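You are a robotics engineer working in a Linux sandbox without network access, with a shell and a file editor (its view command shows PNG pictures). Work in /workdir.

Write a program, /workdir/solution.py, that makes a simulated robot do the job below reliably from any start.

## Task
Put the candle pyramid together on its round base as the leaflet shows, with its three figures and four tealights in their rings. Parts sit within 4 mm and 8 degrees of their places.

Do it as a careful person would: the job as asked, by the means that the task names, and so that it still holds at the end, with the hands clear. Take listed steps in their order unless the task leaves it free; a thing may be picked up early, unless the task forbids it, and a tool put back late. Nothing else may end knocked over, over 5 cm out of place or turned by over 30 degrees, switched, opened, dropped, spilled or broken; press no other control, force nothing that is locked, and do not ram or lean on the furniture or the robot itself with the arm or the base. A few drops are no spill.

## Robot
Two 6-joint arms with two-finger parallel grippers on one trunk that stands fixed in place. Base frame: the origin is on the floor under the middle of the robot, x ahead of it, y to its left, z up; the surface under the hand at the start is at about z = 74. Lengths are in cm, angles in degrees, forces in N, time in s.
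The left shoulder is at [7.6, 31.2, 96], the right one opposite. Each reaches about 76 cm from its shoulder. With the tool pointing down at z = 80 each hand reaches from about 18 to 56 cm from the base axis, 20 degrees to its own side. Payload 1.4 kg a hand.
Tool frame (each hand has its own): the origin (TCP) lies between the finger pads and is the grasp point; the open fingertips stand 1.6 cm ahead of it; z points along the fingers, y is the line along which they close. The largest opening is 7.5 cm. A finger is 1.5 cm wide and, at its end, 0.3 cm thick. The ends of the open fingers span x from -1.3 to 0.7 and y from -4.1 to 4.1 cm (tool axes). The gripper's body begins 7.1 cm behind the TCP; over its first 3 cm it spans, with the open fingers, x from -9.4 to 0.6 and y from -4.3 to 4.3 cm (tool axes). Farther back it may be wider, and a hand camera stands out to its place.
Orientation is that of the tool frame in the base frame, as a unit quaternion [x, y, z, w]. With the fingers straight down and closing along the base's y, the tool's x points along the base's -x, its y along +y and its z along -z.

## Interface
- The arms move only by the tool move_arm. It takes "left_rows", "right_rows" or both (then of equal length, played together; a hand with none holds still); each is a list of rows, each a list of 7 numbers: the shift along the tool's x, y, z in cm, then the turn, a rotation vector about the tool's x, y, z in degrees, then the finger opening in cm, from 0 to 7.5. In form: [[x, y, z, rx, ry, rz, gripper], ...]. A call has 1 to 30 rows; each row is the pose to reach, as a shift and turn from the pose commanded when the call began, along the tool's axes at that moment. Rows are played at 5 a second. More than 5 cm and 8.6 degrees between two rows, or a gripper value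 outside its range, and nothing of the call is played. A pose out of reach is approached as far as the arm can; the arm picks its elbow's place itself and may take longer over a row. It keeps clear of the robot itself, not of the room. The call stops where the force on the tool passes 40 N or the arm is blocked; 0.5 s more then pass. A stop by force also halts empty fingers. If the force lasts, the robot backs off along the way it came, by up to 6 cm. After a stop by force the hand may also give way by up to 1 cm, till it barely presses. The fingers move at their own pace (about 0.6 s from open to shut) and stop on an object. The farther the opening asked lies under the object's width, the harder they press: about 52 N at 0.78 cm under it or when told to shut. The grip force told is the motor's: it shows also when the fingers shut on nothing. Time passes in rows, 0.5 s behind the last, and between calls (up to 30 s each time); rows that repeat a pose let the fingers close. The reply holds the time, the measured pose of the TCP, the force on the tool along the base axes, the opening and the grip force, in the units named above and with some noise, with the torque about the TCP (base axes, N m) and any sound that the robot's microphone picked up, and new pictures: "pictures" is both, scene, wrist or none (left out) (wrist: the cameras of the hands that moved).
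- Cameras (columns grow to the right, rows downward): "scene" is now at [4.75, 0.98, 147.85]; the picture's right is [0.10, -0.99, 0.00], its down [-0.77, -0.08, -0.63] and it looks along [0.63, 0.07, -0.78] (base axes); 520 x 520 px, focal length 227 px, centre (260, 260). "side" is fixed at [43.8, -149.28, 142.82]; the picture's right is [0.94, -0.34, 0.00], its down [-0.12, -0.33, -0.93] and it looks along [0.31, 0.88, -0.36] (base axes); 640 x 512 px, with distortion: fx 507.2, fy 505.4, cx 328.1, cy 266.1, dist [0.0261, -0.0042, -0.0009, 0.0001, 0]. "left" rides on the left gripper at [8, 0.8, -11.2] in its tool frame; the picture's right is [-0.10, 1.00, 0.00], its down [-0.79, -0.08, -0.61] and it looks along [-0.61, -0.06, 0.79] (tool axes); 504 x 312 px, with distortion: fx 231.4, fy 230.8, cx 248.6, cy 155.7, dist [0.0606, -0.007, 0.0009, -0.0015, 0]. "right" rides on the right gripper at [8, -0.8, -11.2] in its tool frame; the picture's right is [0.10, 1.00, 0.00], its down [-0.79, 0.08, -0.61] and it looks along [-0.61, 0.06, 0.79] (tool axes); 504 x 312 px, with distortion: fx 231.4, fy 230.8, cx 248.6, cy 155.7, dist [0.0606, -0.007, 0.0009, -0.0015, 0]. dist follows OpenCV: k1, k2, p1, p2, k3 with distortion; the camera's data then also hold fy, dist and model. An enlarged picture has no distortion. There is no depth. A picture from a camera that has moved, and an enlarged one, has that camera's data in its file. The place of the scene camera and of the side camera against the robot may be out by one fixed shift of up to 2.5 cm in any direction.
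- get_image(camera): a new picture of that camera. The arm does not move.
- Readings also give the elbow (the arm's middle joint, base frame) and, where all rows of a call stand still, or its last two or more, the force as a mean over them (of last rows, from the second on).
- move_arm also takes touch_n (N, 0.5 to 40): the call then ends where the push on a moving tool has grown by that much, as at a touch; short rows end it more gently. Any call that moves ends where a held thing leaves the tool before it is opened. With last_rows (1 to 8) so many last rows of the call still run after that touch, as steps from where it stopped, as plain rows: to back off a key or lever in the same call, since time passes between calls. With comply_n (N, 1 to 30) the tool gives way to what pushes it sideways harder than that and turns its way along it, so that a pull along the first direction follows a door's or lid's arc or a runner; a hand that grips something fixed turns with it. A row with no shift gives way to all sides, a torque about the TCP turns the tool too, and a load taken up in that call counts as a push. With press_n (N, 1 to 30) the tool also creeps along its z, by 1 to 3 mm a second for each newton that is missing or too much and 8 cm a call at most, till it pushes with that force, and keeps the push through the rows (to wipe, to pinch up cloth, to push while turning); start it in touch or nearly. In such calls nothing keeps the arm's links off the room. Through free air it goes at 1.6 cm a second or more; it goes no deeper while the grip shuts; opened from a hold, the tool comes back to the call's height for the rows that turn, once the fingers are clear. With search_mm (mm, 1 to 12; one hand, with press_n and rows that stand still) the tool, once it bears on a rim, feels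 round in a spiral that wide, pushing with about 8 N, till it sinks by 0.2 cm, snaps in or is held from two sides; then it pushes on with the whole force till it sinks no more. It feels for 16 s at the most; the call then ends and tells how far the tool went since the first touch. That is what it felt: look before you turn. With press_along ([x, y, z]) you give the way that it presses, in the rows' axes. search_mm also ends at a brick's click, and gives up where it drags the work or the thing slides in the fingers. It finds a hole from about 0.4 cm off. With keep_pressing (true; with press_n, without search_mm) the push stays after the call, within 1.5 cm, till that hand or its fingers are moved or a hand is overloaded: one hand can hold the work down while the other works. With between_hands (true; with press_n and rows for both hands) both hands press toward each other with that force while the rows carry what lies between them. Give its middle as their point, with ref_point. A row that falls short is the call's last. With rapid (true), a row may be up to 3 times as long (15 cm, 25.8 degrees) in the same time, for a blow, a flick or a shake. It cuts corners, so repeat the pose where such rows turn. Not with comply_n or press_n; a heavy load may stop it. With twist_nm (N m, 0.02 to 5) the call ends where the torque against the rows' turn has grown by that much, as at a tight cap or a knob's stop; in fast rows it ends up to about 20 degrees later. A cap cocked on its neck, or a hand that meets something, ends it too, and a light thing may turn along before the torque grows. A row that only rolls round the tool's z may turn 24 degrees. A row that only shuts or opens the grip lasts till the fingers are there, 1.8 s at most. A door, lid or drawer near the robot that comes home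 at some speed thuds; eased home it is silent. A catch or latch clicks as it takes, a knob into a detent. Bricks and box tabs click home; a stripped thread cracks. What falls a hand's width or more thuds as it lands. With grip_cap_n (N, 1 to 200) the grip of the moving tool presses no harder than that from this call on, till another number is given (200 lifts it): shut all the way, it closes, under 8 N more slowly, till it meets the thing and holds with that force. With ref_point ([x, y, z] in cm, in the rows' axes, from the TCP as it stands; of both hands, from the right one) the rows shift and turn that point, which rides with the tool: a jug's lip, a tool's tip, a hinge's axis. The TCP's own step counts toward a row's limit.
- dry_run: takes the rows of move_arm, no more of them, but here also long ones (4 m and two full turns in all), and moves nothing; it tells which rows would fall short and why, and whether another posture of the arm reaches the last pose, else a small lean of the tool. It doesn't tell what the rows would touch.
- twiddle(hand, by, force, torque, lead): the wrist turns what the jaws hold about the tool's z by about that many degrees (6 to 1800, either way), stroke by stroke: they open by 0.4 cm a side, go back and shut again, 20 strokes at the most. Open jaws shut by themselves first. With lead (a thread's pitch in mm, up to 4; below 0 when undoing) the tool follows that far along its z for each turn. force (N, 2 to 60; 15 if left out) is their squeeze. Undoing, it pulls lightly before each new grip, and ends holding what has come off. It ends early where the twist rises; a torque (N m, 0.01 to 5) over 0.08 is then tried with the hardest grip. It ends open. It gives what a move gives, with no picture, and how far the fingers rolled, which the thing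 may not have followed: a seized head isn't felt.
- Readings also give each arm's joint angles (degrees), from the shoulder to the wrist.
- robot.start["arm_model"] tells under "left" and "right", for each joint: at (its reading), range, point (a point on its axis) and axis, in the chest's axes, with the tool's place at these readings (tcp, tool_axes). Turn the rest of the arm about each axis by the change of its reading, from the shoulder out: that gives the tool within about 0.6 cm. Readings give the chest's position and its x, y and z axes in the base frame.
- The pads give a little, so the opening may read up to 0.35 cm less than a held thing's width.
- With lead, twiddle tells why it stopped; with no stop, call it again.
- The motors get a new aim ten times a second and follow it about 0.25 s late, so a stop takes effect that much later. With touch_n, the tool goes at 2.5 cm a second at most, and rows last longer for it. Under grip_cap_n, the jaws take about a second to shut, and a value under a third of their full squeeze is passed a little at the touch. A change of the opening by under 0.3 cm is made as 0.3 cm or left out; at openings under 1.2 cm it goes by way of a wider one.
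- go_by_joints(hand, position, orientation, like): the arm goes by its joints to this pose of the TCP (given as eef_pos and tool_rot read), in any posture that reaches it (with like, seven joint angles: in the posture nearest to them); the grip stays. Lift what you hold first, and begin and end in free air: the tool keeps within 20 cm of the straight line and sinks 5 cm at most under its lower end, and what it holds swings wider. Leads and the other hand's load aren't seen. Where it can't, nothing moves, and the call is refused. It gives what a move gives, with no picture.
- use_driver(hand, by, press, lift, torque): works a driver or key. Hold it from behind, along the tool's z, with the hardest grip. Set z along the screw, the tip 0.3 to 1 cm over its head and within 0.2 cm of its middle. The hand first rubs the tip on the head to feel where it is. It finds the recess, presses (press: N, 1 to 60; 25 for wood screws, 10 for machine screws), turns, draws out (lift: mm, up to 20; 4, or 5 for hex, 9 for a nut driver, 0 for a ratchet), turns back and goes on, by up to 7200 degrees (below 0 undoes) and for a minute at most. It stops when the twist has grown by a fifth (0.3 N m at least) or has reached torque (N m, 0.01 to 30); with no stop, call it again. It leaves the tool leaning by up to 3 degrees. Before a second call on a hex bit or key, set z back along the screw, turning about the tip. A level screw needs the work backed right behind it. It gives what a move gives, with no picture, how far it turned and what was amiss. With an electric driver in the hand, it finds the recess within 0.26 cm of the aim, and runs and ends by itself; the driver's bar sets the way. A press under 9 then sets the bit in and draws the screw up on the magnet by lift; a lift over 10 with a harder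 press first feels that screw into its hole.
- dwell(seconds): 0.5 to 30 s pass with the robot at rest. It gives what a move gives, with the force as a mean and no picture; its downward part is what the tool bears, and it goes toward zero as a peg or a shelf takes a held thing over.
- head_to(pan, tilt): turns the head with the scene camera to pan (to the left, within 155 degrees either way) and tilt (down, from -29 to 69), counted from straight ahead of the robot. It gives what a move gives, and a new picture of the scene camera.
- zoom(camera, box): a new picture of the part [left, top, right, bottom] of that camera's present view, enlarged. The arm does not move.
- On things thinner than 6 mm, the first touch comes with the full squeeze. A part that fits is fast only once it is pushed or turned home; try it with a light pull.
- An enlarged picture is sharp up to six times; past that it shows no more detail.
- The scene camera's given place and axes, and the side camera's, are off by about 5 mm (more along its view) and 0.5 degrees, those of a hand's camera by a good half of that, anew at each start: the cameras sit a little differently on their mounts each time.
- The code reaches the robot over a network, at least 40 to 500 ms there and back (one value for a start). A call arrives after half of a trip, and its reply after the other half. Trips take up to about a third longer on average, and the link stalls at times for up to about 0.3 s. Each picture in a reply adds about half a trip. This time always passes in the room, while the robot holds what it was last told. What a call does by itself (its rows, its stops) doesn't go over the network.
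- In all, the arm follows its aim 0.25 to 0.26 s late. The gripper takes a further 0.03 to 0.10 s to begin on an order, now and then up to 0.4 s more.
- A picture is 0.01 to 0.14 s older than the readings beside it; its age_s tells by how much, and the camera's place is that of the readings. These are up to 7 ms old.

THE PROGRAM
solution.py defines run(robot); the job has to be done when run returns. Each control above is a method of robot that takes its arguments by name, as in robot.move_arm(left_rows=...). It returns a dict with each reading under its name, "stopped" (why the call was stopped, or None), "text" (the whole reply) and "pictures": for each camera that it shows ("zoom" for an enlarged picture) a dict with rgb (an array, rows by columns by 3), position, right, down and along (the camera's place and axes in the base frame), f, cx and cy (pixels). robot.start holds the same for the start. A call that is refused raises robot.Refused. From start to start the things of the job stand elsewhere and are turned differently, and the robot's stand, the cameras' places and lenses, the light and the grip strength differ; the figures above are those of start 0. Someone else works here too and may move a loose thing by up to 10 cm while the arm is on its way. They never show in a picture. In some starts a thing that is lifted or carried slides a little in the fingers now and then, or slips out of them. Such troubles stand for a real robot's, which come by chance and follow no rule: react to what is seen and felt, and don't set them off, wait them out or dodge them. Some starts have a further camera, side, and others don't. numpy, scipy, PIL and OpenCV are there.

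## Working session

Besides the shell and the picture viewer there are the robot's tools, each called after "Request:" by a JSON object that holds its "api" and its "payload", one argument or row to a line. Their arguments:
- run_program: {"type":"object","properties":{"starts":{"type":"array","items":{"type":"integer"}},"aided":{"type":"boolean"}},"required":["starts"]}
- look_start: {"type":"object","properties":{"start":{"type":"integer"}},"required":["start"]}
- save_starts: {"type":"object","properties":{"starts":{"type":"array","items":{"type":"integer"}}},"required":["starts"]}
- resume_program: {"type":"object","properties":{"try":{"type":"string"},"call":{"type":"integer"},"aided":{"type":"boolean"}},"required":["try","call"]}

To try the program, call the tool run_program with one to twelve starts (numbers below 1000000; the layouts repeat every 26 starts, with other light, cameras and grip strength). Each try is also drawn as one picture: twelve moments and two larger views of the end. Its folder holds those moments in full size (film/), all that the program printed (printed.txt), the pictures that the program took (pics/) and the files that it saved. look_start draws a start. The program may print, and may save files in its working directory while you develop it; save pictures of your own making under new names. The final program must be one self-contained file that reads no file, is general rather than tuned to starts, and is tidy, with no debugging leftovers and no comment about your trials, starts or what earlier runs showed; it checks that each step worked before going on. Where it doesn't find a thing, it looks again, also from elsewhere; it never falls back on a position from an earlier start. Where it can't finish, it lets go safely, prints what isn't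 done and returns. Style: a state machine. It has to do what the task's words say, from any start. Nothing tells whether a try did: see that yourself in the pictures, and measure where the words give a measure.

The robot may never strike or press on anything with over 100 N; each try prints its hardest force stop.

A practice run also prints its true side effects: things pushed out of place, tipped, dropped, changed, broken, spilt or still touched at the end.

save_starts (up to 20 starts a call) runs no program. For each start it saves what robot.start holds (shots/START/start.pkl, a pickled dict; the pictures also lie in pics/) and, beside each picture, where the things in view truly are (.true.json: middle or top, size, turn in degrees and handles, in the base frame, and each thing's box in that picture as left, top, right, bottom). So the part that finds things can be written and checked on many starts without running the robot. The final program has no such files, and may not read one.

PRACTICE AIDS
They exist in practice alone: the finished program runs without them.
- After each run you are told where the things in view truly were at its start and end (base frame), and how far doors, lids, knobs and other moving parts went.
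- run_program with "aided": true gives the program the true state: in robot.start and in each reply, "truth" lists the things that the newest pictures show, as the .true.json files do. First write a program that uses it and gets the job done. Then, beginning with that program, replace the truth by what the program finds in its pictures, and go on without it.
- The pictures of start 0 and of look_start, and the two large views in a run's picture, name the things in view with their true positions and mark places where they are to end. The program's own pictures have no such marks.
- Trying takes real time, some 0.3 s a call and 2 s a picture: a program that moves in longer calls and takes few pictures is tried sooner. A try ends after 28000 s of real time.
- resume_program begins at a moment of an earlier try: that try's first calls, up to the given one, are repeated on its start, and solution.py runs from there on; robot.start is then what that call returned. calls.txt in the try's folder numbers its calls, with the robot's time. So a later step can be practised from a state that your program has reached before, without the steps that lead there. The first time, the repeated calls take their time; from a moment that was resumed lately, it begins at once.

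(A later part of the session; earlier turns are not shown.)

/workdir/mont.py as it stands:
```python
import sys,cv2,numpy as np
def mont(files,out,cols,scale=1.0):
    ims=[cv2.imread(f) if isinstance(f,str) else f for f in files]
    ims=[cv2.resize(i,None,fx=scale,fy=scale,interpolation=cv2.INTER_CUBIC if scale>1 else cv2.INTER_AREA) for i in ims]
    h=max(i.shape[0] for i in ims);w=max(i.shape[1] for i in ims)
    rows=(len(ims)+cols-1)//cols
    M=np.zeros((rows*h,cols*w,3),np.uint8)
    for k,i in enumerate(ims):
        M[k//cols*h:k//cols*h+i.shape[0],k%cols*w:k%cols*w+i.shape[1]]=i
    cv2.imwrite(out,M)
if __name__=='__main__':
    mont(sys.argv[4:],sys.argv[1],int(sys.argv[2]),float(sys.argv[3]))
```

View /workdir/runs/022_start22/film.png

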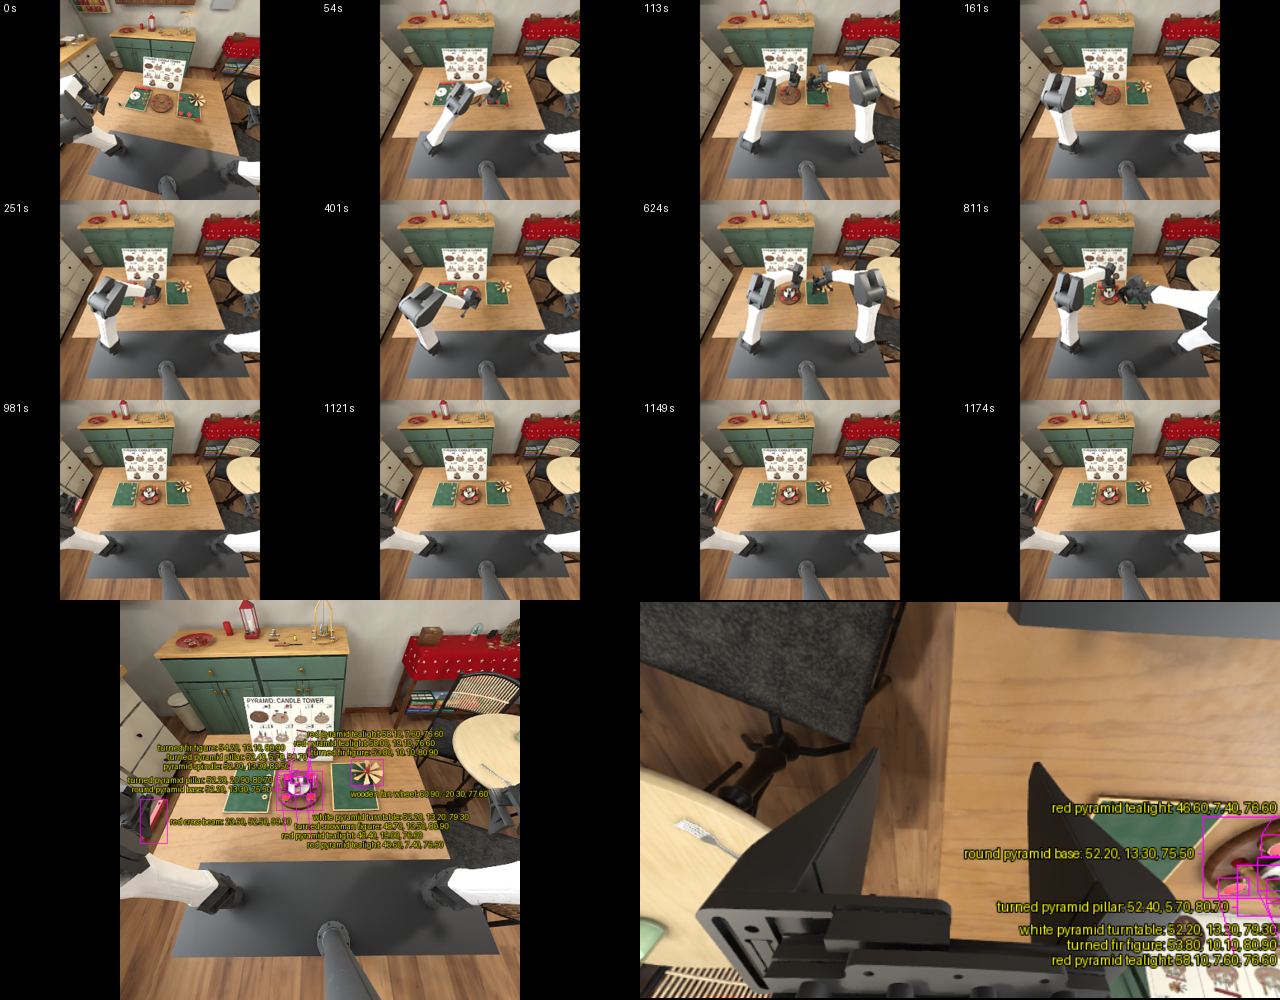

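```bash
cd /workdir && cp solution.py old/final_v6.py && cp -r src old/src6 && ls runs/022_start22/pics | grep png | tail -120 | tr '\n' ' '; echo; sed -n '420,560p' runs/022_start22/calls.txt | cut -c1-220
```

```text
466_zoom.png 467_zoom.png 471_zoom.png 472_zoom.png 476_zoom.png 477_zoom.png 481_zoom.png 482_zoom.png 486_zoom.png 487_zoom.png 490_zoom.png 491_zoom.png 495_zoom.png 496_zoom.png 503_zoom.png 504_zoom.png 508_zoom.png 510_zoom.png 514_zoom.png 515_zoom.png 521_scene.png 522_zoom.png 523_zoom.png 524_zoom.png 526_left.png 529_right.png 532_zoom.png 533_zoom.png 538_zoom.png 539_zoom.png 544_zoom.png 545_zoom.png 549_zoom.png 550_zoom.png 555_zoom.png 556_zoom.png 559_zoom.png 560_zoom.png 564_zoom.png 565_zoom.png 572_zoom.png 573_zoom.png 577_zoom.png 578_zoom.png 581_zoom.png 582_zoom.png 587_zoom.png 588_zoom.png 595_zoom.png 596_zoom.png 600_zoom.png 601_zoom.png 605_zoom.png 606_zoom.png 612_scene.png 613_zoom.png 614_zoom.png 615_zoom.png 617_left.png 620_right.png 624_zoom.png 625_zoom.png 631_zoom.png 632_zoom.png 638_zoom.png 639_zoom.png 643_zoom.png 644_zoom.png 650_zoom.png 651_zoom.png 654_zoom.png 655_zoom.png 659_zoom.png 660_zoom.png 664_zoom.png 665_zoom.png 669_zoom.png 670_zoom.png 673_zoom.png 674_zoom.png 678_zoom.png 679_zoom.png 684_zoom.png 685_zoom.png 690_zoom.png 691_zoom.png 694_zoom.png 695_zoom.png 701_scene.png 702_zoom.png 703_zoom.png 704_zoom.png 705_scene.png 706_zoom.png 707_zoom.png 708_zoom.png 709_scene.png 710_zoom.png 711_zoom.png 712_zoom.png 713_scene.png 714_zoom.png 715_zoom.png 716_zoom.png 717_scene.png 718_zoom.png 719_zoom.png 720_zoom.png 721_scene.png 722_zoom.png 723_zoom.png 724_zoom.png 725_scene.png 726_zoom.png 727_zoom.png 728_zoom.png 729_scene.png 730_zoom.png 731_zoom.png 732_zoom.png 
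420 751.8 s zoom
421 754.1 s move_arm
422 755.9 s move_arm
423 757.7 s move_arm
424 757.7 s zoom
425 757.9 s zoom
426 760.9 s move_arm
427 765.1 s move_arm
428 766.1 s move_arm
429 766.2 s zoom
430 766.4 s zoom
431 768.9 s move_arm
432 770.7 s move_arm
433 770.8 s zoom
434 770.9 s zoom
435 773.9 s move_arm
436 778.1 s move_arm
437 779.1 s move_arm
438 779.2 s zoom
439 779.3 s zoom
440 781.7 s move_arm
441 783.5 s move_arm
442 783.5 s zoom
443 783.7 s zoom
444 786.5 s move_arm
445 790.6 s move_arm
446 791.6 s move_arm
447 791.7 s zoom
448 791.8 s zoom
449 794.1 s move_arm
450 795.9 s move_arm
451 797.7 s move_arm
452 799.5 s move_arm
453 801.3 s move_arm
454 803.1 s move_arm
455 803.2 s zoom
456 803.3 s zoom
457 806.0 s move_arm
458 810.2 s move_arm
459 811.2 s move_arm
460 811.3 s zoom
461 811.4 s zoom
462 813.9 s move_arm
463 815.7 s move_arm
464 817.5 s move_arm
465 817.5 s zoom
466 817.6 s zoom
467 820.5 s move_arm
468 824.7 s move_arm
469 825.7 s move_arm
470 831.9 s move_arm
471 838.5 s move_arm
472 839.6 s head_to
473 839.8 s zoom
474 839.9 s zoom
475 840.0 s zoom
476 846.6 s move_arm
477 846.7 s get_image
478 848.4 s move_arm
479 854.5 s move_arm
480 854.6 s get_image
481 856.5 s move_arm
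482 858.3 s move_arm
483 858.4 s zoom
484 858.5 s zoom
485 860.8 s move_arm
486 862.6 s move_arm
487 864.4 s move_arm
488 866.2 s move_arm
489 866.3 s zoom
490 866.4 s zoom
491 868.6 s move_arm
492 870.0 s move_arm
493 871.8 s move_arm
494 873.6 s move_arm
495 873.7 s zoom
496 873.8 s zoom
497 876.5 s move_arm
498 880.6 s move_arm
499 881.7 s move_arm
500 881.8 s zoom
501 881.9 s zoom
502 884.2 s move_arm
503 886.0 s move_arm
504 887.8 s move_arm
505 887.8 s zoom
506 888.0 s zoom
507 890.3 s move_arm
508 892.0 s move_arm
509 892.1 s zoom
510 892.2 s zoom
511 894.9 s move_arm
512 899.1 s move_arm
513 900.1 s move_arm
514 900.2 s zoom
515 900.3 s zoom
516 902.5 s move_arm
517 904.4 s move_arm
518 906.2 s move_arm
519 908.0 s move_arm
520 909.8 s move_arm
521 911.6 s move_arm
522 911.7 s zoom
523 911.8 s zoom
524 914.6 s move_arm
525 918.8 s move_arm
526 919.8 s move_arm
527 919.9 s zoom
528 920.0 s zoom
529 922.3 s move_arm
530 924.1 s move_arm
531 924.2 s zoom
532 924.3 s zoom
533 927.3 s move_arm
534 931.5 s move_arm
535 932.5 s move_arm
536 932.5 s zoom
537 932.7 s zoom
538 935.0 s move_arm
539 936.8 s move_arm
540 938.6 s move_arm
541 940.4 s move_arm
542 942.2 s move_arm
543 944.0 s move_arm
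544 944.1 s zoom
545 944.2 s zoom
546 946.8 s move_arm
547 951.0 s move_arm
548 952.0 s move_arm
549 952.1 s zoom
550 952.2 s zoom
551 954.5 s move_arm
552 956.3 s move_arm
553 958.0 s move_arm
554 958.1 s zoom
555 958.2 s zoom
556 961.3 s move_arm
557 965.5 s move_arm
558 966.5 s move_arm
559 972.5 s move_arm
560 979.3 s move_arm
```

```bash
cd /workdir && cat src/e_kinds.py src/i_plan.py
```

```text
# ---------------------------------------------------------------- the kit

BASE_TOP, SOCKET_TOP, FOOT = 1.8, 3.0, 1.1
RINGS = [(-5.8, 5.8), (5.8, 5.8), (5.8, -5.8), (-5.8, -5.8)]
SOCKETS = [(0, -7.6), (0, 7.6)]
HOLDERS = [(5.5, -8), (-0.5, -8), (-6.5, -8)]
PLATE_TOP = 0.69
NESTS = [(spin(turn) @ [3.5, 0, 0])[:2] for turn in (60, 180, 300)]


def base_shape():
    low, high = BASE_TOP, SOCKET_TOP
    shape = Shape().turned([(0, 0), (11, 0), (11, low - 0.45), (10.87, low - 0.13), (10.55, low), (0, low)], grain=0.5, sharp=0.1)
    for at in RINGS:
        shape.turned([(1.96, low), (2.275, low), (2.275, low + 0.6), (2.055, low + 0.6), (1.96, low + 0.5), (1.96, low)], BRASS, at)
    for at, radius, cue in [((0, 0), 1.295, BRASS)] + [(at, 1.195, RED) for at in SOCKETS]:
        shape.turned([(0, low), (radius, low), (radius, high), (0.54, high), (0.425, high - 0.12), (0.425, low + 0.1),
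                      (0, low + 0.1)], cue, at)
    return shape


def holder_shape():
    return Shape().turned([(0, 0), (1.2, 0), (1.2, 1.2), (0, 1.2)], WOOD)


def board_shape(holders):
    shape = Shape(0.25).hull(block((-14.25, -10.5, 0), (14.25, 10.5, 1)), WOOD, 0.6, lambda a, b: a[2] + b[2] > 1.5)
    felt = [(13.65, 9.9, 1), (13.65, -9.9, 1), (-13.65, -9.9, 1), (-13.65, 9.9, 1)]
    for start, end in zip(felt, felt[1:] + felt[:1]):
        shape.line(start, end, UP, UP, FELT, WOOD, 0.35)
    for at in HOLDERS if holders else ():
        shape.turned([(0, 1), (1.2, 1), (1.2, 2.2), (0.45, 2.2), (0.45, 1), (0, 1)], WOOD, at)
    for y in (-4.5, 4.5) if holders else ():
        shape.hull(block((10.0, y - 0.4, 1), (13.6, y + 0.4, 1.8)), WOOD, drawn=lambda a, b: a[0] + b[0] < 21)
    return shape


def tealight_shape():
    return Shape().turned([(0, 0), (1.9, 0), (1.9, 1.65), (1.84, 1.65, RED), (0, 1.65)])


def spindle_shape():
    return Shape().turned([(0, 0), (0.3, 0), (0.395, 0.1), (0.395, FOOT, BRASS), (1.2, FOOT, BRASS), (1.2, 1.65, BRASS),
                           (0.395, 1.65), (0.395, 13.01), (0.2, 13.3), (0, 13.3)])


def turntable_shape():
    low = PLATE_TOP
    shape = Shape().turned([(0.445, 0, WHITE), (5.2, 0, WHITE), (5.2, low, WHITE), (0.89, low), (0.89, 3.4), (0.445, 3.4),
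                            (0.445, 0)], WOOD)
    for at in NESTS:
        shape.turned([(1.07, low), (1.36, low), (1.36, low + 0.47), (1.07, low + 0.47), (1.07, low)], WOOD, at)
    return shape


def fir_shape():
    return Shape().turned([(0, 0, WOOD), (1, 0, WOOD), (1, 1.53), (1.035, 1.53), (0.555, 2.73), (0.835, 2.73), (0.375, 3.85),
                           (0.595, 3.85), (0.02, 5.2), (0, 5.2)], GREEN)


def snowman_shape():
    def ball(radius, height, turns):
        return [(radius * np.cos(a), height + radius * np.sin(a), WHITE) for a in np.radians(turns)]

    return Shape().turned([(0, 0, WOOD), (1, 0, WOOD), (1, 1.53, WOOD), *ball(0.99, 2.4, range(-55, 50, 20)),
                           (0.735, 3.13, RED), (0.735, 3.33, RED), *ball(0.72, 3.77, range(-30, 40, 20)), (0.52, 4.28),
                           (0.71, 4.28), (0.71, 4.4), (0.44, 4.4), (0.44, 5.2), (0, 5.2)], DARK)


def pillar_shape():
    return Shape().turned([(0, 0), (0.3, 0), (0.395, 0.1), (0.395, FOOT), (0.895, FOOT), (0.895, 1.7), (0.68, 2), (0.8, 2.55),
                           (0.8, 7.15), (0.68, 7.7), (0.895, 8), (0.895, 8.6), (0.395, 8.6), (0.395, 9.6), (0.29, 9.7),
                           (0, 9.7)], WOOD)


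def beam_shape():
    shape = Shape().hull(block((-1.2, -9, 0), (1.2, 9, 0.9)), RED)
    for at in SOCKETS + [(0, 0)]:
        shape.turned([(0.49, 0.901), (0.48, 0.901), (0.48, -0.001), (0.49, -0.001)], PLAIN, at)
    return shape


def fan_shape():
    shape = Shape().turned([(0, 0), (1.29, 0), (1.29, 2.6), (0.885, 3), (0.885, 4.8), (0.5, 5.3), (0, 5.3)], RED)
    blade = [(x, side * y, z) for x, y in ((1.1, 0.28), (7.7, 1.555)) for side in (-1, 1) for z in (-0.1, 0.1)]
    for turn in range(0, 360, 45):
        shape.hull(apply(pose((0, 0, 1.72), spin(turn) @ rot([np.radians(28), 0, 0])), blade), WOOD, 0.4)
    return shape


def grips(leans, width, tip, best=30):
    """Holds on a round part, as tool pose, width and cost; tip gives the fingertips' way ahead and height."""
    holds = []
    for lean in leans:
        turn = tool_turn(0, lean)
        ahead, height = tip(np.sin(np.radians(lean)), np.cos(np.radians(lean)))
        holds.append((pose(np.array([ahead, 0, height]) - 1.6 * turn[:, 2], turn), width, min(((lean - best) / 25) ** 2, 3)))
    return holds


def low_grips(leans, width, floor, best=30):
    """Holds whose fingertips end just above a height."""
    return grips(leans, width, lambda sin, cos: (0.2 + 0.3 * sin, floor + 0.6 * abs(sin)), best)


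def shaft_grips(heights, width):
    """Holds on a shaft: deep ones where it stands, shallow ones for where it lies."""
    return [hold for height in heights for leans, depth in (((25, 35, 45, 55), 1.3), ((66, 75, 90), 0.25 * width))
            for hold in grips(leans, width, lambda sin, cos: (depth * sin, height - 1.3 * cos), 33)]


def both_ways(holds):
    """Adds the holds that take a lying part from above with the hand turned round."""
    return holds + [(tool @ pose(turn=spin(180)), width, cost) for tool, width, cost in holds if angle(-tool[:3, 2]) > 80]


def beam_grips():
    """Holds across the beam from its left end, flat or, where the reach is short, rolled onto two edges."""
    holds = []
    for along in (3.0, 6.2):
        for lean in (0, 10):
            for roll, depth, cost in ((0, 0.25, 0), (20, 0.45, 1.8), (24, 0.35, 7)):
                turn = pitch(-roll) @ tool_turn(-90, lean)
                tool = pose(np.array([0, along, 0.45]) - (1.6 - depth) * turn[:, 2], turn)
                holds.append((tool, 2.4 * turn[0, 1] + 0.9 * turn[2, 1], cost))
    return holds


class Kind:
    """A sort of part.

    fold is how often it repeats in a turn, 0 if it is round; lies is its tilt when it lies; from a tilt of
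    rocks it stands up by itself. The fingers open by margin beyond it, and are aimed dip under their hold.
    """

    def __init__(self, name, shape, holds, fold=0, squeeze=35, lies=None, rocks=0, margin=1.2, dip=0.0):
        self.name, self.shape, self.holds, self.fold, self.lies = name, shape, both_ways(holds), fold, lies
        self.squeeze, self.rocks, self.margin, self.dip = squeeze, rocks, margin, dip
        self.azimuths = np.array([pose(turn=spin(turn)) for turn in np.arange(0, 360, 180 if fold == 2 else 7.5)])

    def tipped(self, hold):
        """A hold that is too level for a flat top, as it is with the part set down on the edge of its foot."""
        tool, foot = hold[0], self.shape.skin[self.shape.skin[:, 2] < 0.01, 0].max()
        tilt = np.radians(np.clip(angle(-tool[:3, 2]) - 48, 0, self.rocks))
        return pose(foot * np.sin(tilt) * UP, rot(tilt * unit(np.cross(UP, tool[:3, 2])))) @ tool, *hold[1:]

    def turns(self, lying):
        """The ways in which such a part may rest on a flat top."""
        if lying:
            return [spin(turn) @ pitch(self.lies) for turn in range(0, 360, 20)] if self.lies else []
        return [spin(turn) for turn in np.arange(0, 360 / self.fold, 15)] if self.fold else [np.eye(3)]


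FIGURE_GRIPS = low_grips((25, 32, 39, 45, 50, 56, 64, 70, 98), 2.0, 0.78, 36)
TEALIGHT = Kind("tealight", tealight_shape(), low_grips((10, 20, 30, 38, 45), 3.8, 0.92, 22), squeeze=18, lies=90)
SPINDLE = Kind("spindle", spindle_shape(), shaft_grips((8.5,), 0.8), lies=94)
TURNTABLE = Kind("turntable", turntable_shape(), low_grips((40, 45, 50), 1.78, 1.4, 42), fold=3)
FIR = Kind("fir", fir_shape(), FIGURE_GRIPS, lies=101, rocks=19)
SNOWMAN = Kind("snowman", snowman_shape(), FIGURE_GRIPS, lies=96, rocks=17)
PILLAR = Kind("pillar", pillar_shape(), shaft_grips((5.2, 6.4), 1.6), lies=90)
BEAM = Kind("cross beam", beam_shape(), beam_grips(), fold=2, margin=0.8, dip=0.25)
FAN = Kind("fan wheel", fan_shape(), low_grips((20, 30, 38, 45, 52), 1.77, 3.1), fold=8)
HOLDER = Kind("holder", holder_shape(), low_grips((25, 35, 45), 2.4, 0.25), margin=1.6)

STEADY = spread((0.15, 0.15, 0.01), (0.02, 0.02, 0.4))
STANDING = spread((0.3, 0.3, 0.02), (0.2, 0.2, 3))
SOCKETED = spread((0.05, 0.05, 0.02), (1, 1, 3))
SPINNING = spread((0.05, 0.05, 0.02), (0.6, 0.6, 5))
RELEASED = spread((0.15, 0.15, 0.15), (4, 4, 4))
LOOSE = spread((0.3, 0.3, 0.3), (6, 6, 6))


class Thing(Body):
    def __init__(self, shape, local=np.eye(4), parent=None):
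        super().__init__(local, parent)
        self.shape, self.doubt = shape, STEADY

    @property
    def middle(self):
        return apply(self.frame, self.shape.middle)

    @property
    def axis(self):
        return self.frame[:3, 2]

    def distance(self, points, within=3.0):
        """How far points lie from the thing, up to a limit."""
        gaps = np.full(points.shape[:-1], within, np.float32)
        near = np.sum((points - self.middle.astype(points.dtype)) ** 2, -1) < (self.shape.radius + within) ** 2
        near &= points[..., 2] < apply(self.frame, self.shape.skin)[:, 2].max() + within
        gaps[near] = np.minimum(self.shape.distance(apply(inv(self.frame), points[near]).astype(np.float32)), within)
        return gaps


class Part(Thing):
    def __init__(self, kind):
        super().__init__(kind.shape)
        self.kind, self.found, self.seat = kind, False, None
        self.failures = Counter()

    def put(self, frame, parent, doubt, seat=None):
        self.parent, self.doubt, self.seat, self.found = parent, doubt, seat, True
        self.frame = frame


class Seat(Body):
    """A part's place in the pyramid; at each of its gates, by height, the part has to be lined up to go on."""

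    def __init__(self, kind, carrier, place, gates, play=0.1, mouths=((0, 0),), ring=False, press=0.3):
        super().__init__(pose(place), carrier)
        self.kind, self.gates, self.play, self.ring, self.press = kind, gates, play, ring, press
        self.mouths = np.pad(np.array(mouths, float), ((0, 0), (0, 1)))

    def sunk(self, fingertips):
        """The height from which a part may be let go; fingertips that are low on it come to rest on a ring."""
        gate = self.gates[-1]
        return np.clip(gate - fingertips + 0.12, gate - 0.22, gate - 0.05) if self.ring else 0.35

    def miss(self, part):
        """How far a part is from sitting here: sideways and upward in cm, and its tilt in degrees."""
        frame = inv(self.frame) @ part.frame
        mouths = apply(frame, self.mouths)
        return cdist(mouths[:, :2], self.mouths[:, :2]).min(1).max(), np.abs(mouths[:, 2]).max(), angle(frame[:3, 2])


# ---------------------------------------------------------------- planning

BERTH = 1.3  # a hand on its way keeps so far from things


def hand_points(tools, gaps):
    points = GRIPPER + np.reshape(gaps, (-1, 1, 1)) * SPREADS
    return apply(tools, points).astype(np.float32)


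def clearances(world, points, things, slack=0.0):
    """For sets of points, the least distance to the table, to the leaflet behind the boards and to each thing."""
    behind = max(board.place[0] for board in world.boards) + 14.7
    gaps = [points[..., 2] - TABLE, behind + 0.4 * (points[..., 2] - TABLE) - points[..., 0]]
    gaps += [thing.distance(points) for thing in things]
    return np.stack([np.min(gap - slack, -1) for gap in gaps], -1)


def stand_costs(world, arm, tools, gaps, things, rises=(0, 2.5, 5, 8, 11)):
    """How hard it is for an arm to stand at each tool pose and rise from it; infinite where it cannot."""
    shape, tools = tools.shape[:-2], tools.reshape(-1, 4, 4)
    gaps = np.broadcast_to(gaps, shape).ravel()
    joints = arm.joints(tools)
    room = np.min([joint_room(arm.joints(shifted(tools, rise * UP))) for rise in (0, 3)], 0)
    costs = np.where(room > 0, (np.maximum(12 - room, 0) / 8) ** 2 + 0.2 * joints[:, 4] ** 2 + 0.1 * joints[:, 5] ** 2, np.inf)
    slack = 0.02 * np.maximum(np.linalg.norm(GRIPPER, axis=1) - 2, 0)
    for rise in rises:
        able = np.isfinite(costs)
        if able.any():
            clear = clearances(world, hand_points(shifted(tools[able], rise * UP), gaps[able]), things, slack)
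            tight = np.exp(-np.maximum(clear, 0) / 0.3).sum(1)
            costs[able] += np.where(clear.min(1) > 0.02, tight * (2 if rise < 3 else 1), np.inf)
    return costs.reshape(shape)


class Options:
    """The ways in which an arm can hold a part that is at a frame, by hold and by turn about the part's axis.

    Nothing else may come between the fingers, and over the base the arm should leave room for the other one.
    """

    def __init__(self, world, arm, part, frame, holds):
        self.arm, self.holds = arm, holds
        self.tools = frame @ part.kind.azimuths @ np.array([hold[0] for hold in holds])[:, None]
        widths, costs = np.array([hold[1:] for hold in holds]).T[:, :, None]
        things = world.things(part) + [Thing(part.shape, frame)]
        costs = stand_costs(world, arm, self.tools, widths + part.kind.margin, things) + costs / 2
        costs += np.array([[part.failures[arm, k]] for k in range(len(holds))])
        skin, able = apply(frame, part.shape.skin), np.isfinite(costs)
        beside = [thing for thing in world.things(part, *world.grounds) if thing.distance(skin).min() > 0.25]
        straddling = clearances(world, hand_points(self.tools[able], 0), beside)[:, 2:].min(1, initial=1) < 0.1
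        costs[able] += np.where(straddling, np.inf, 0)
        if norm(frame[:2, 3] - world.base.place[:2]) < 9:
            across = arm.sign * (frame[1, 3] - apply(self.tools, WRIST_IN_TOOL)[..., 1])
            costs += np.interp(across, (3, 6), (0, 14))
        self.costs = costs.reshape(len(holds), part.kind.fold or len(part.kind.azimuths), -1)
        self.least = self.costs.min(1)

    def best(self, hold, turn):
        """The tool's pose and the part's width for a hold, at the best of the turns that look alike."""
        tools = self.tools[hold].reshape(-1, self.least.shape[1], 4, 4)
        return tools[np.argmin(self.costs[hold, :, turn]), turn], self.holds[hold][1]


def link(here, there):
    """The cheapest way, as cost, options, hold and turn, to bring a part from one frame to another with one hold."""
    best = np.inf, None, 0, 0
    for start, end in zip(here, there):
        total = start.least + end.least
        if total.min() < best[0]:
            best = total.min(), start, *np.unravel_index(np.argmin(total), total.shape)
    return best


def free_spots(world, part, count):
    """Places on the bare table where a part has room, the handiest for both arms first."""
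    grid = np.pad(np.mgrid[30:47:4.0, -28:45:4.0].reshape(2, -1).T, ((0, 0), (0, 1)), constant_values=TABLE + 0.5)
    need = min(part.shape.radius, 8) + 1.5
    room = np.min([thing.distance(grid, need + 1) for thing in world.things(part)], 0)
    spots = []
    for spot in sorted(grid[room > need], key=lambda spot: norm(spot[:2] - (39, world.base.place[1] / 2))):
        if all(norm(spot - other) > 7 for other in spots):
            spots.append(spot)
    return spots[:count]


def stopovers(world, part, lying):
    """Frames at which a part can be set down on the way."""
    frames = []
    for spot in free_spots(world, part, 3 if lying or part.kind.fold else 6):
        for turn in part.kind.turns(lying)[::2]:
            frames.append(pose(np.append((spot - turn @ part.shape.middle)[:2], TABLE - (part.shape.skin @ turn[2]).min()), turn))
    return frames


def landing(world, arm, part, frame, holds):
    """The ways to set a part down at a stopover."""
    return Options(world, arm, part, frame, [part.kind.tipped(hold) if angle(frame[:3, 2]) < 45 else hold for hold in holds])


def route(world, arms, part, goal):
    """The first leg of the cheapest way to bring a part to a goal: total cost, the leg's link and its stopover."""
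    def options(frame, way=Options):
        return [way(world, arm, part, frame, part.kind.holds) for arm in arms]

    here, ends = options(part.frame), options(goal)
    leg = link(here, ends)
    best, stops = (leg[0], leg, None), []
    for lying in (False, True) if angle(part.axis) > 45 else (False,):
        if best[0] < (30 if lying else 12):
            break
        for frame in stopovers(world, part, lying):
            there = options(frame)
            onward = min([link(there, ends)[0]] + [link(there, other)[0] + cost + 8 for other, cost in stops])
            if not lying:
                there = options(frame, landing)
                stops.append((there, onward))
            leg = link(here, there)
            if leg[0] + onward + 8 < best[0]:
                best = leg[0] + onward + 8, leg, frame
    return best


def safe_heights(world, arm, tools, things):
    """The least heights, rising once and sinking once, at which a hand and its load pass all things along a way."""
    points = hand_points(tools, max(arm.gap, arm.opening))
    if arm.load:
        points = np.hstack([points, apply(tools @ arm.load.local, arm.load.shape.skin).astype(np.float32)])
    lifts, free = np.full(len(tools), 22.0), np.ones(len(tools), bool)
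    for _ in range(22):
        if not free.any():
            break
        free[free] = clearances(world, points[free] + np.float32(np.outer(lifts[free] - 1, UP))[:, None], things).min(1) > BERTH
        lifts[free] -= 1
    midway = cdist(tools[:, :2, 3], tools[[0, -1], :2, 3]).min(1) > 8
    lifts = np.maximum(lifts, midway * (TABLE + 7.5 - points[..., 2].min(1)))
    steps = np.abs(np.arange(len(tools))[:, None] - np.arange(len(tools)))
    heights = np.max(tools[:, 2, 3] + np.where(lifts < 22, lifts, 99) - 1.2 * np.maximum(steps - 2, 0), 1)
    return np.minimum(np.maximum.accumulate(heights), np.maximum.accumulate(heights[::-1])[::-1])


def way_over(world, arm, goal, things):
    """Tool poses that rise and cross to a place right over the goal; where the reach is short, they bow toward the robot."""
    start, ways = arm.tool.frame, []
    ends = arm.joints(np.array([start, goal]))
    for bow in (0, 7, 14):
        count = int(max((norm(goal[:3, 3] - start[:3, 3]) + 1.2 * bow) / 2.4, np.degrees(np.abs(ends[1] - ends[0]).max()) / 6)) + 1
        tools = arm.tools(np.linspace(*ends, 2 * count + 1))
        tools[0], tools[-1] = start, goal
        tools[:, 0, 3] -= bow * np.sin(np.linspace(0, np.pi, len(tools)))
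        tools[:, 2, 3] = safe_heights(world, arm, tools, things)
        reached = within_reach(arm.shoulder + arm.error[12:15], tools)
        strain = np.abs(reached - tools).max() + max(-2 - joint_room(arm.joints(reached)).min(), 0) / 2
        ways.append((strain + bow / 30, tools))
        if strain < 0.2:
            break
    strain, tools = min(ways, key=lambda way: way[0])
    if strain > 2.5:
        raise Trouble("there is no free way for the %s arm" % arm.side)
    return [*between(start, tools[0], 1.2), *tools[::2]]


def lookouts(world, helper, worker, focus, things):
    """Poses, the best first, from which the idle hand's camera sees a point from another side than the working one."""
    aim = np.append(focus[:2], (focus[2] + TABLE + BASE_TOP) / 2)
    tools, costs = [], []
    for azimuth in range(-120, 121, 12):
        for lean in (22, 35, 48):
            for distance in (24, 29, 35):
                turn, sight = tool_turn(azimuth, lean), tool_turn(azimuth, lean + 23)[:, 2]
                tools.append(pose(aim - distance * sight - turn @ helper.camera.local[:3, 3], turn))
                costs.append(3 * (sight @ unit(focus - worker.camera.place)) ** 2 + distance / 12)
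    tools = np.array(tools)
    costs = np.array(costs) + stand_costs(world, helper, tools, 7.5, things, (-2,))
    busy = worker.links(worker.tool.frame)
    costs[helper.sign * (apply(tools, WRIST_IN_TOOL)[:, 1] - busy[-1, 1]) < 13] = np.inf
    ring = np.array([spin(turn)[:, 0] for turn in range(0, 360, 45)])
    spots, rated = np.vstack([focus + 1.2 * ring, focus + 0.6 * ring + 0.7 * UP]), []
    for k in np.argsort(costs)[:min(70, np.isfinite(costs).sum())]:
        column = hand_points(tools[k:k + 1], 7.5)[0, ::3] + np.outer(np.arange(-12, 13, 4), UP)[:, None]
        apart = cdist(helper.links(tools[k]), busy).min() > 18 and cdist(column.reshape(-1, 3), busy).min() > 7
        if apart and min(thing.distance(column, 4).min() for thing in worker.things) > 3:
            eye = apply(tools[k], helper.camera.local[:3, 3])
            hidden = [t.shape.hides(apply(inv(t.frame), eye), apply(inv(t.frame), spots)) for t in things + worker.things]
            rated.append((costs[k] + 6 * np.any(hidden, 0).mean(), k))
    return [tools[k] for _, k in sorted(rated)]
```

```bash
cd /workdir && ls runs/022_start22/pics | grep png | awk -F_ '$1>=420 && $1<=470' | tr '\n' ' '; P=runs/022_start22/pics; sed -n '392,421p' runs/022_start22/calls.txt | tr '\n' ';'; python mont.py tmp/a.png 4 0.8 $P/466_zoom.png $P/467_zoom.png $P/471_zoom.png $P/472_zoom.png $P/476_zoom.png $P/477_zoom.png $P/481_zoom.png $P/482_zoom.png $P/526_left.png $P/529_right.png $P/532_zoom.png $P/533_zoom.png; cat src/j_rig.py
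```

```text
420_zoom.png 421_zoom.png 423_zoom.png 424_zoom.png 427_zoom.png 428_zoom.png 432_left.png 436_left.png 441_left.png 444_right.png 447_zoom.png 448_zoom.png 458_zoom.png 459_zoom.png 461_zoom.png 462_zoom.png 466_zoom.png 467_zoom.png 392 708.6 s move_arm;393 710.6 s move_arm;394 714.8 s move_arm;395 714.9 s get_image;396 716.3 s move_arm;397 722.4 s move_arm;398 722.5 s get_image;399 724.5 s move_arm;400 726.3 s move_arm;401 726.4 s zoom;402 726.5 s zoom;403 728.8 s move_arm;404 730.2 s move_arm;405 732.0 s move_arm;406 733.8 s move_arm;407 735.5 s move_arm;408 737.3 s move_arm;409 739.1 s move_arm;410 740.9 s move_arm;411 741.1 s zoom;412 741.2 s zoom;413 743.6 s move_arm;414 743.7 s zoom;415 743.8 s zoom;416 746.5 s move_arm;417 750.6 s move_arm;418 751.6 s move_arm;419 751.7 s zoom;420 751.8 s zoom;421 754.1 s move_arm;

# ---------------------------------------------------------------- the robot

def parking(arm, out=50):
    return pose((20, out * arm.sign, 100), tool_turn(0, 0))


class Rig:
    """Moves the arms, takes the pictures and keeps the world up to date."""

    def __init__(self, robot):
        self.robot, self.world = robot, World()
        self.arms = [Arm(side, robot.start) for side in ("left", "right")]
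        self.missed = set()

    def other(self, arm):
        return self.arms[1 - self.arms.index(arm)]

    def hands(self):
        return [thing for arm in self.arms for thing in arm.things]

    def obstacles(self, arm):
        return self.world.things(arm.load) + self.other(arm).things

    # ------------------------------------------------------------ moving

    def play(self, arm, aims, **options):
        """Commands poses one after the other, and checks that nothing stopped the arm or left its fingers."""
        steps = []
        for aim in aims:
            steps += between(steps[-1] if steps else arm.aim, aim, 4.0, 8)
        for first in range(0, len(steps), 30):
            some = within_reach(arm.shoulder, np.array(steps[first:first + 30]))
            rows = [[*way[:3, 3].tolist(), *np.degrees(rotvec(way[:3, :3])).tolist(), float(arm.opening)]
                    for way in inv(arm.aim) @ some]
            reply = self.robot.move_arm(**{arm.side + "_rows": rows}, **options)
            for each in self.arms:
                each.note(reply)
            short = ("out of reach" in reply["text"]) * norm((offset(some[-1], arm.read) - arm.lag) * (1, 1, 1, 20, 20, 20))
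            arm.aim = arm.read if reply["stopped"] or short > 1 else some[-1]
            if arm.load and abs(arm.gap - arm.width) > 0.7 * arm.width:
                lost, arm.load = arm.load, None
                lost.found = False
                lost.ride(None)
                raise Trouble("the %s slipped out of the fingers" % lost.kind.name)
            if reply["stopped"] or short > 3:
                raise Trouble("the %s arm was stopped: %s" % (arm.side, reply["stopped"] or "out of reach"))

    def follow(self, arm, tools, sinking=False):
        """Goes along true poses; unless it is to sink onto them, the hand is aimed a little high, as it sags."""
        lag = arm.lag if sinking else np.r_[arm.lag[:2], -0.7, arm.lag[3:]]
        self.play(arm, [moved(arm.reading_for(tool), -lag) for tool in tools])

    def go_over(self, arm, goal):
        self.follow(arm, way_over(self.world, arm, goal, self.obstacles(arm)))

    def go_to(self, arm, goal):
        way = way_over(self.world, arm, goal, self.obstacles(arm))
        self.follow(arm, way + between(way[-1], goal, 2))

    def sink(self, arm, goal, stride=0.5):
        self.follow(arm, between(arm.tool.frame, goal, stride) + [goal], sinking=True)

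    def settle(self, arm, goal, points, play, swing_back=True):
        """Brings the tool to a goal till points that ride on it are within play of their places.

        The joints stick, so the goal is always come at from the same side, and aimed beyond by the lag last seen.
        """
        wanted, local = arm.reading_for(goal), apply(inv(arm.tool.frame), points)
        back = swing_back * (arm.motions(wanted) @ np.radians([-0.55, 0, 0, 0, 1.0, -0.8]) + (0, 0, 0.8, 0, 0, 0))
        for attempt in range(12):
            aim = moved(wanted, -arm.lag)
            self.play(arm, [moved(aim, share * back) for share in (1, 1, 1, 0.5, 0, 0)])
            arm.lag = np.clip(arm.lag + offset(wanted, arm.read) * (0.5 if attempt else 0.8), -MOST_LAG, MOST_LAG)
            miss = apply(arm.read, local) - apply(wanted, local)
            if np.linalg.norm(miss * (1, 1, play / 0.3), axis=1).max() < play * (0.8 + attempt / 8):
                return

    def wiggle(self, arm, size):
        """Circles round the present aim, ever less widely."""
        turns = np.radians(np.arange(18) * 60)
        radii = size * np.minimum(1, np.linspace(2, 0, len(turns)))
        self.play(arm, [shifted(arm.aim, (r * np.cos(a), r * np.sin(a), 0)) for r, a in zip(radii, turns)])

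    def grip(self, arm, opening, **options):
        """Works the fingers, with the hand aimed at where it is so that it stays there."""
        arm.opening = opening
        self.play(arm, [arm.read] * (3 if opening else 7), **options)

    def bend_elbow(self, arm):
        """Brings back an arm whose elbow has gone over straight."""
        inward = unit((arm.shoulder - arm.read[:3, 3]) * (1, 1, 0))
        aim = within_reach(arm.shoulder, shifted(arm.read, 3 * inward + 3 * UP)[None])[0]
        arm.note(self.robot.go_by_joints(hand=arm.side, position=aim[:3, 3].tolist(),
                                         orientation=Rotation.from_matrix(aim[:3, :3]).as_quat().tolist(),
                                         like=[*arm.angles[:3], 45, *arm.angles[4:]]))
        arm.aim = aim

    def park(self, arm):
        spot = parking(arm)
        if arm.angles[3] < 17:
            self.bend_elbow(arm)
        if norm(arm.read[:3, 3] - spot[:3, 3]) > 8:
            try:
                way = way_over(self.world, arm, spot, self.obstacles(arm))
            except Trouble:
                back = shifted(arm.tool.frame, -5 * arm.tool.frame[:3, 2])
                way = between(arm.tool.frame, back, 1.2) + [shifted(back, max(102 - back[2, 3], 0) * UP)]
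            self.follow(arm, way + between(way[-1], spot, 3))

    # ------------------------------------------------------------ looking

    def overview(self):
        """Three enlarged pictures of the head camera, joined into one of the whole table."""
        self.robot.head_to(pan=0, tilt=60)
        tiles = [self.robot.zoom(camera="scene", box=[left, 190, left + 130, 320])["pictures"]["zoom"] for left in (55, 185, 315)]
        left, middle, right = (np.float32(tile["rgb"]) for tile in tiles)
        left *= np.median(middle[:, :3]) / np.median(left[:, -3:])
        right *= np.median(middle[:, -3:]) / np.median(right[:, :3])
        return {**tiles[0], "rgb": np.hstack([left, middle, right])}

    def view(self, arm):
        arm.lens = View(self.robot.get_image(camera=arm.side)["pictures"][arm.side], arm.camera)
        return arm.lens

    def close_up(self, arm, focus, radius):
        """An enlarged picture of a hand's camera that shows radius cm round a point."""
        size = arm.lens.size
        half = size / 2 * np.clip(2 * radius * arm.lens.focal[0] / norm(focus - arm.camera.place) / size[1], 0.2, 1)
        middle = np.clip(arm.lens.project(focus), half, size - half)
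        box = np.rint(np.r_[middle - half, middle + half]).astype(int).tolist()
        return View(self.robot.zoom(camera=arm.side, box=box)["pictures"]["zoom"], arm.camera)

    def measure(self, views, *wanted):
        """Fits the hands and the wanted things to pictures; tells for each thing in view how well it fits.

        Other parts serve as landmarks, and stay where they were thought to be.
        """
        world = self.world
        world.relax()
        arms = [arm for arm in self.arms if any(view.camera is arm.camera for view in views)]
        landmarks = [part for part in world.things(*world.grounds) if not any(thing.follows(part) for thing in wanted)]
        sights = [Sight(view, thing, world.things() + self.hands(), 400) for view in views for thing in world.things()
                  if thing not in landmarks or (thing.doubt is not LOOSE and norm(thing.middle - view.camera.place) < 30)]
        sights = [sight for sight in sights if sight.weight.sum() > 8]
        if not sights:
            return {}
        things = [thing for thing in world.things() if any(sight.thing is thing for sight in sights)]
        doubts = {**{arm.tool: arm.doubt() for arm in arms}, **{thing: thing.doubt for thing in things}}
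        before = {body: body.local for body in doubts}
        left = fit(sights, doubts, scanned=[arm.tool for arm in arms] + [thing for thing in wanted if thing in things])
        weights, supports = np.array([(sight.weight.sum() + 1e-6, sight.support()) for sight in sights]).T
        shares = {thing: weights * [sight.thing is thing for sight in sights] for thing in things}
        fits = {thing: np.average(supports, weights=share) for thing, share in shares.items()}
        sound = np.average(supports, weights=weights) > 0.4
        for body, local in before.items():
            if body in landmarks or not sound or (body in fits and fits[body] < 0.3):
                body.local = local
        for arm in arms if sound else ():
            arm.learn(left[arm.tool])
        for thing in set(things) - self.missed - set(wanted):
            if fits[thing] < 0.22 and shares[thing].sum() > 30 and norm(thing.middle - views[0].camera.place) < 30:
                self.missed.add(thing)
                raise Trouble("something on the table has been moved")
        return {thing: fits[thing] for thing in things if shares[thing].sum() > 60 or thing not in world.grounds}

    def find_in_hand(self, arm, view):
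        """Looks for a part that has slid or swung in the fingers."""
        part, tool = arm.load, arm.tool.frame
        turns = [pitch(turn) for turn in (0, -14, 14, -30, 30)] + [rot((np.radians(turn), 0, 0)) for turn in (-20, 20)]
        doubt = spread((0.45, 0.1, 0.45), (3, 6, 4), tool[:3, :3], part.place - tool[:3, 3])
        guesses = [(tool @ pose(turn=turn) @ part.local, arm.tool, doubt) for turn in turns]
        self.world.best_of(view, part, guesses, self.world.things() + self.hands())

    def calibrate(self, arm):
        """Finds the camera's true place on the hand by the fingertips, seen against the bare table."""
        arm.camera.local = inv(arm.read) @ self.view(arm).read
        told = arm.camera.local
        view = self.close_up(arm, apply(arm.tool.frame, (0, 0, 1)), 3.2)
        sights = [Sight(view, finger) for finger in arm.things[:2]]
        fit(sights, {arm.camera: spread((0.25,) * 3, (0.05,) * 3)}, (5, 3, 1.8, 1.2, 0.8))
        if min(sight.support() for sight in sights) < SEEN:
            arm.camera.local = told
```

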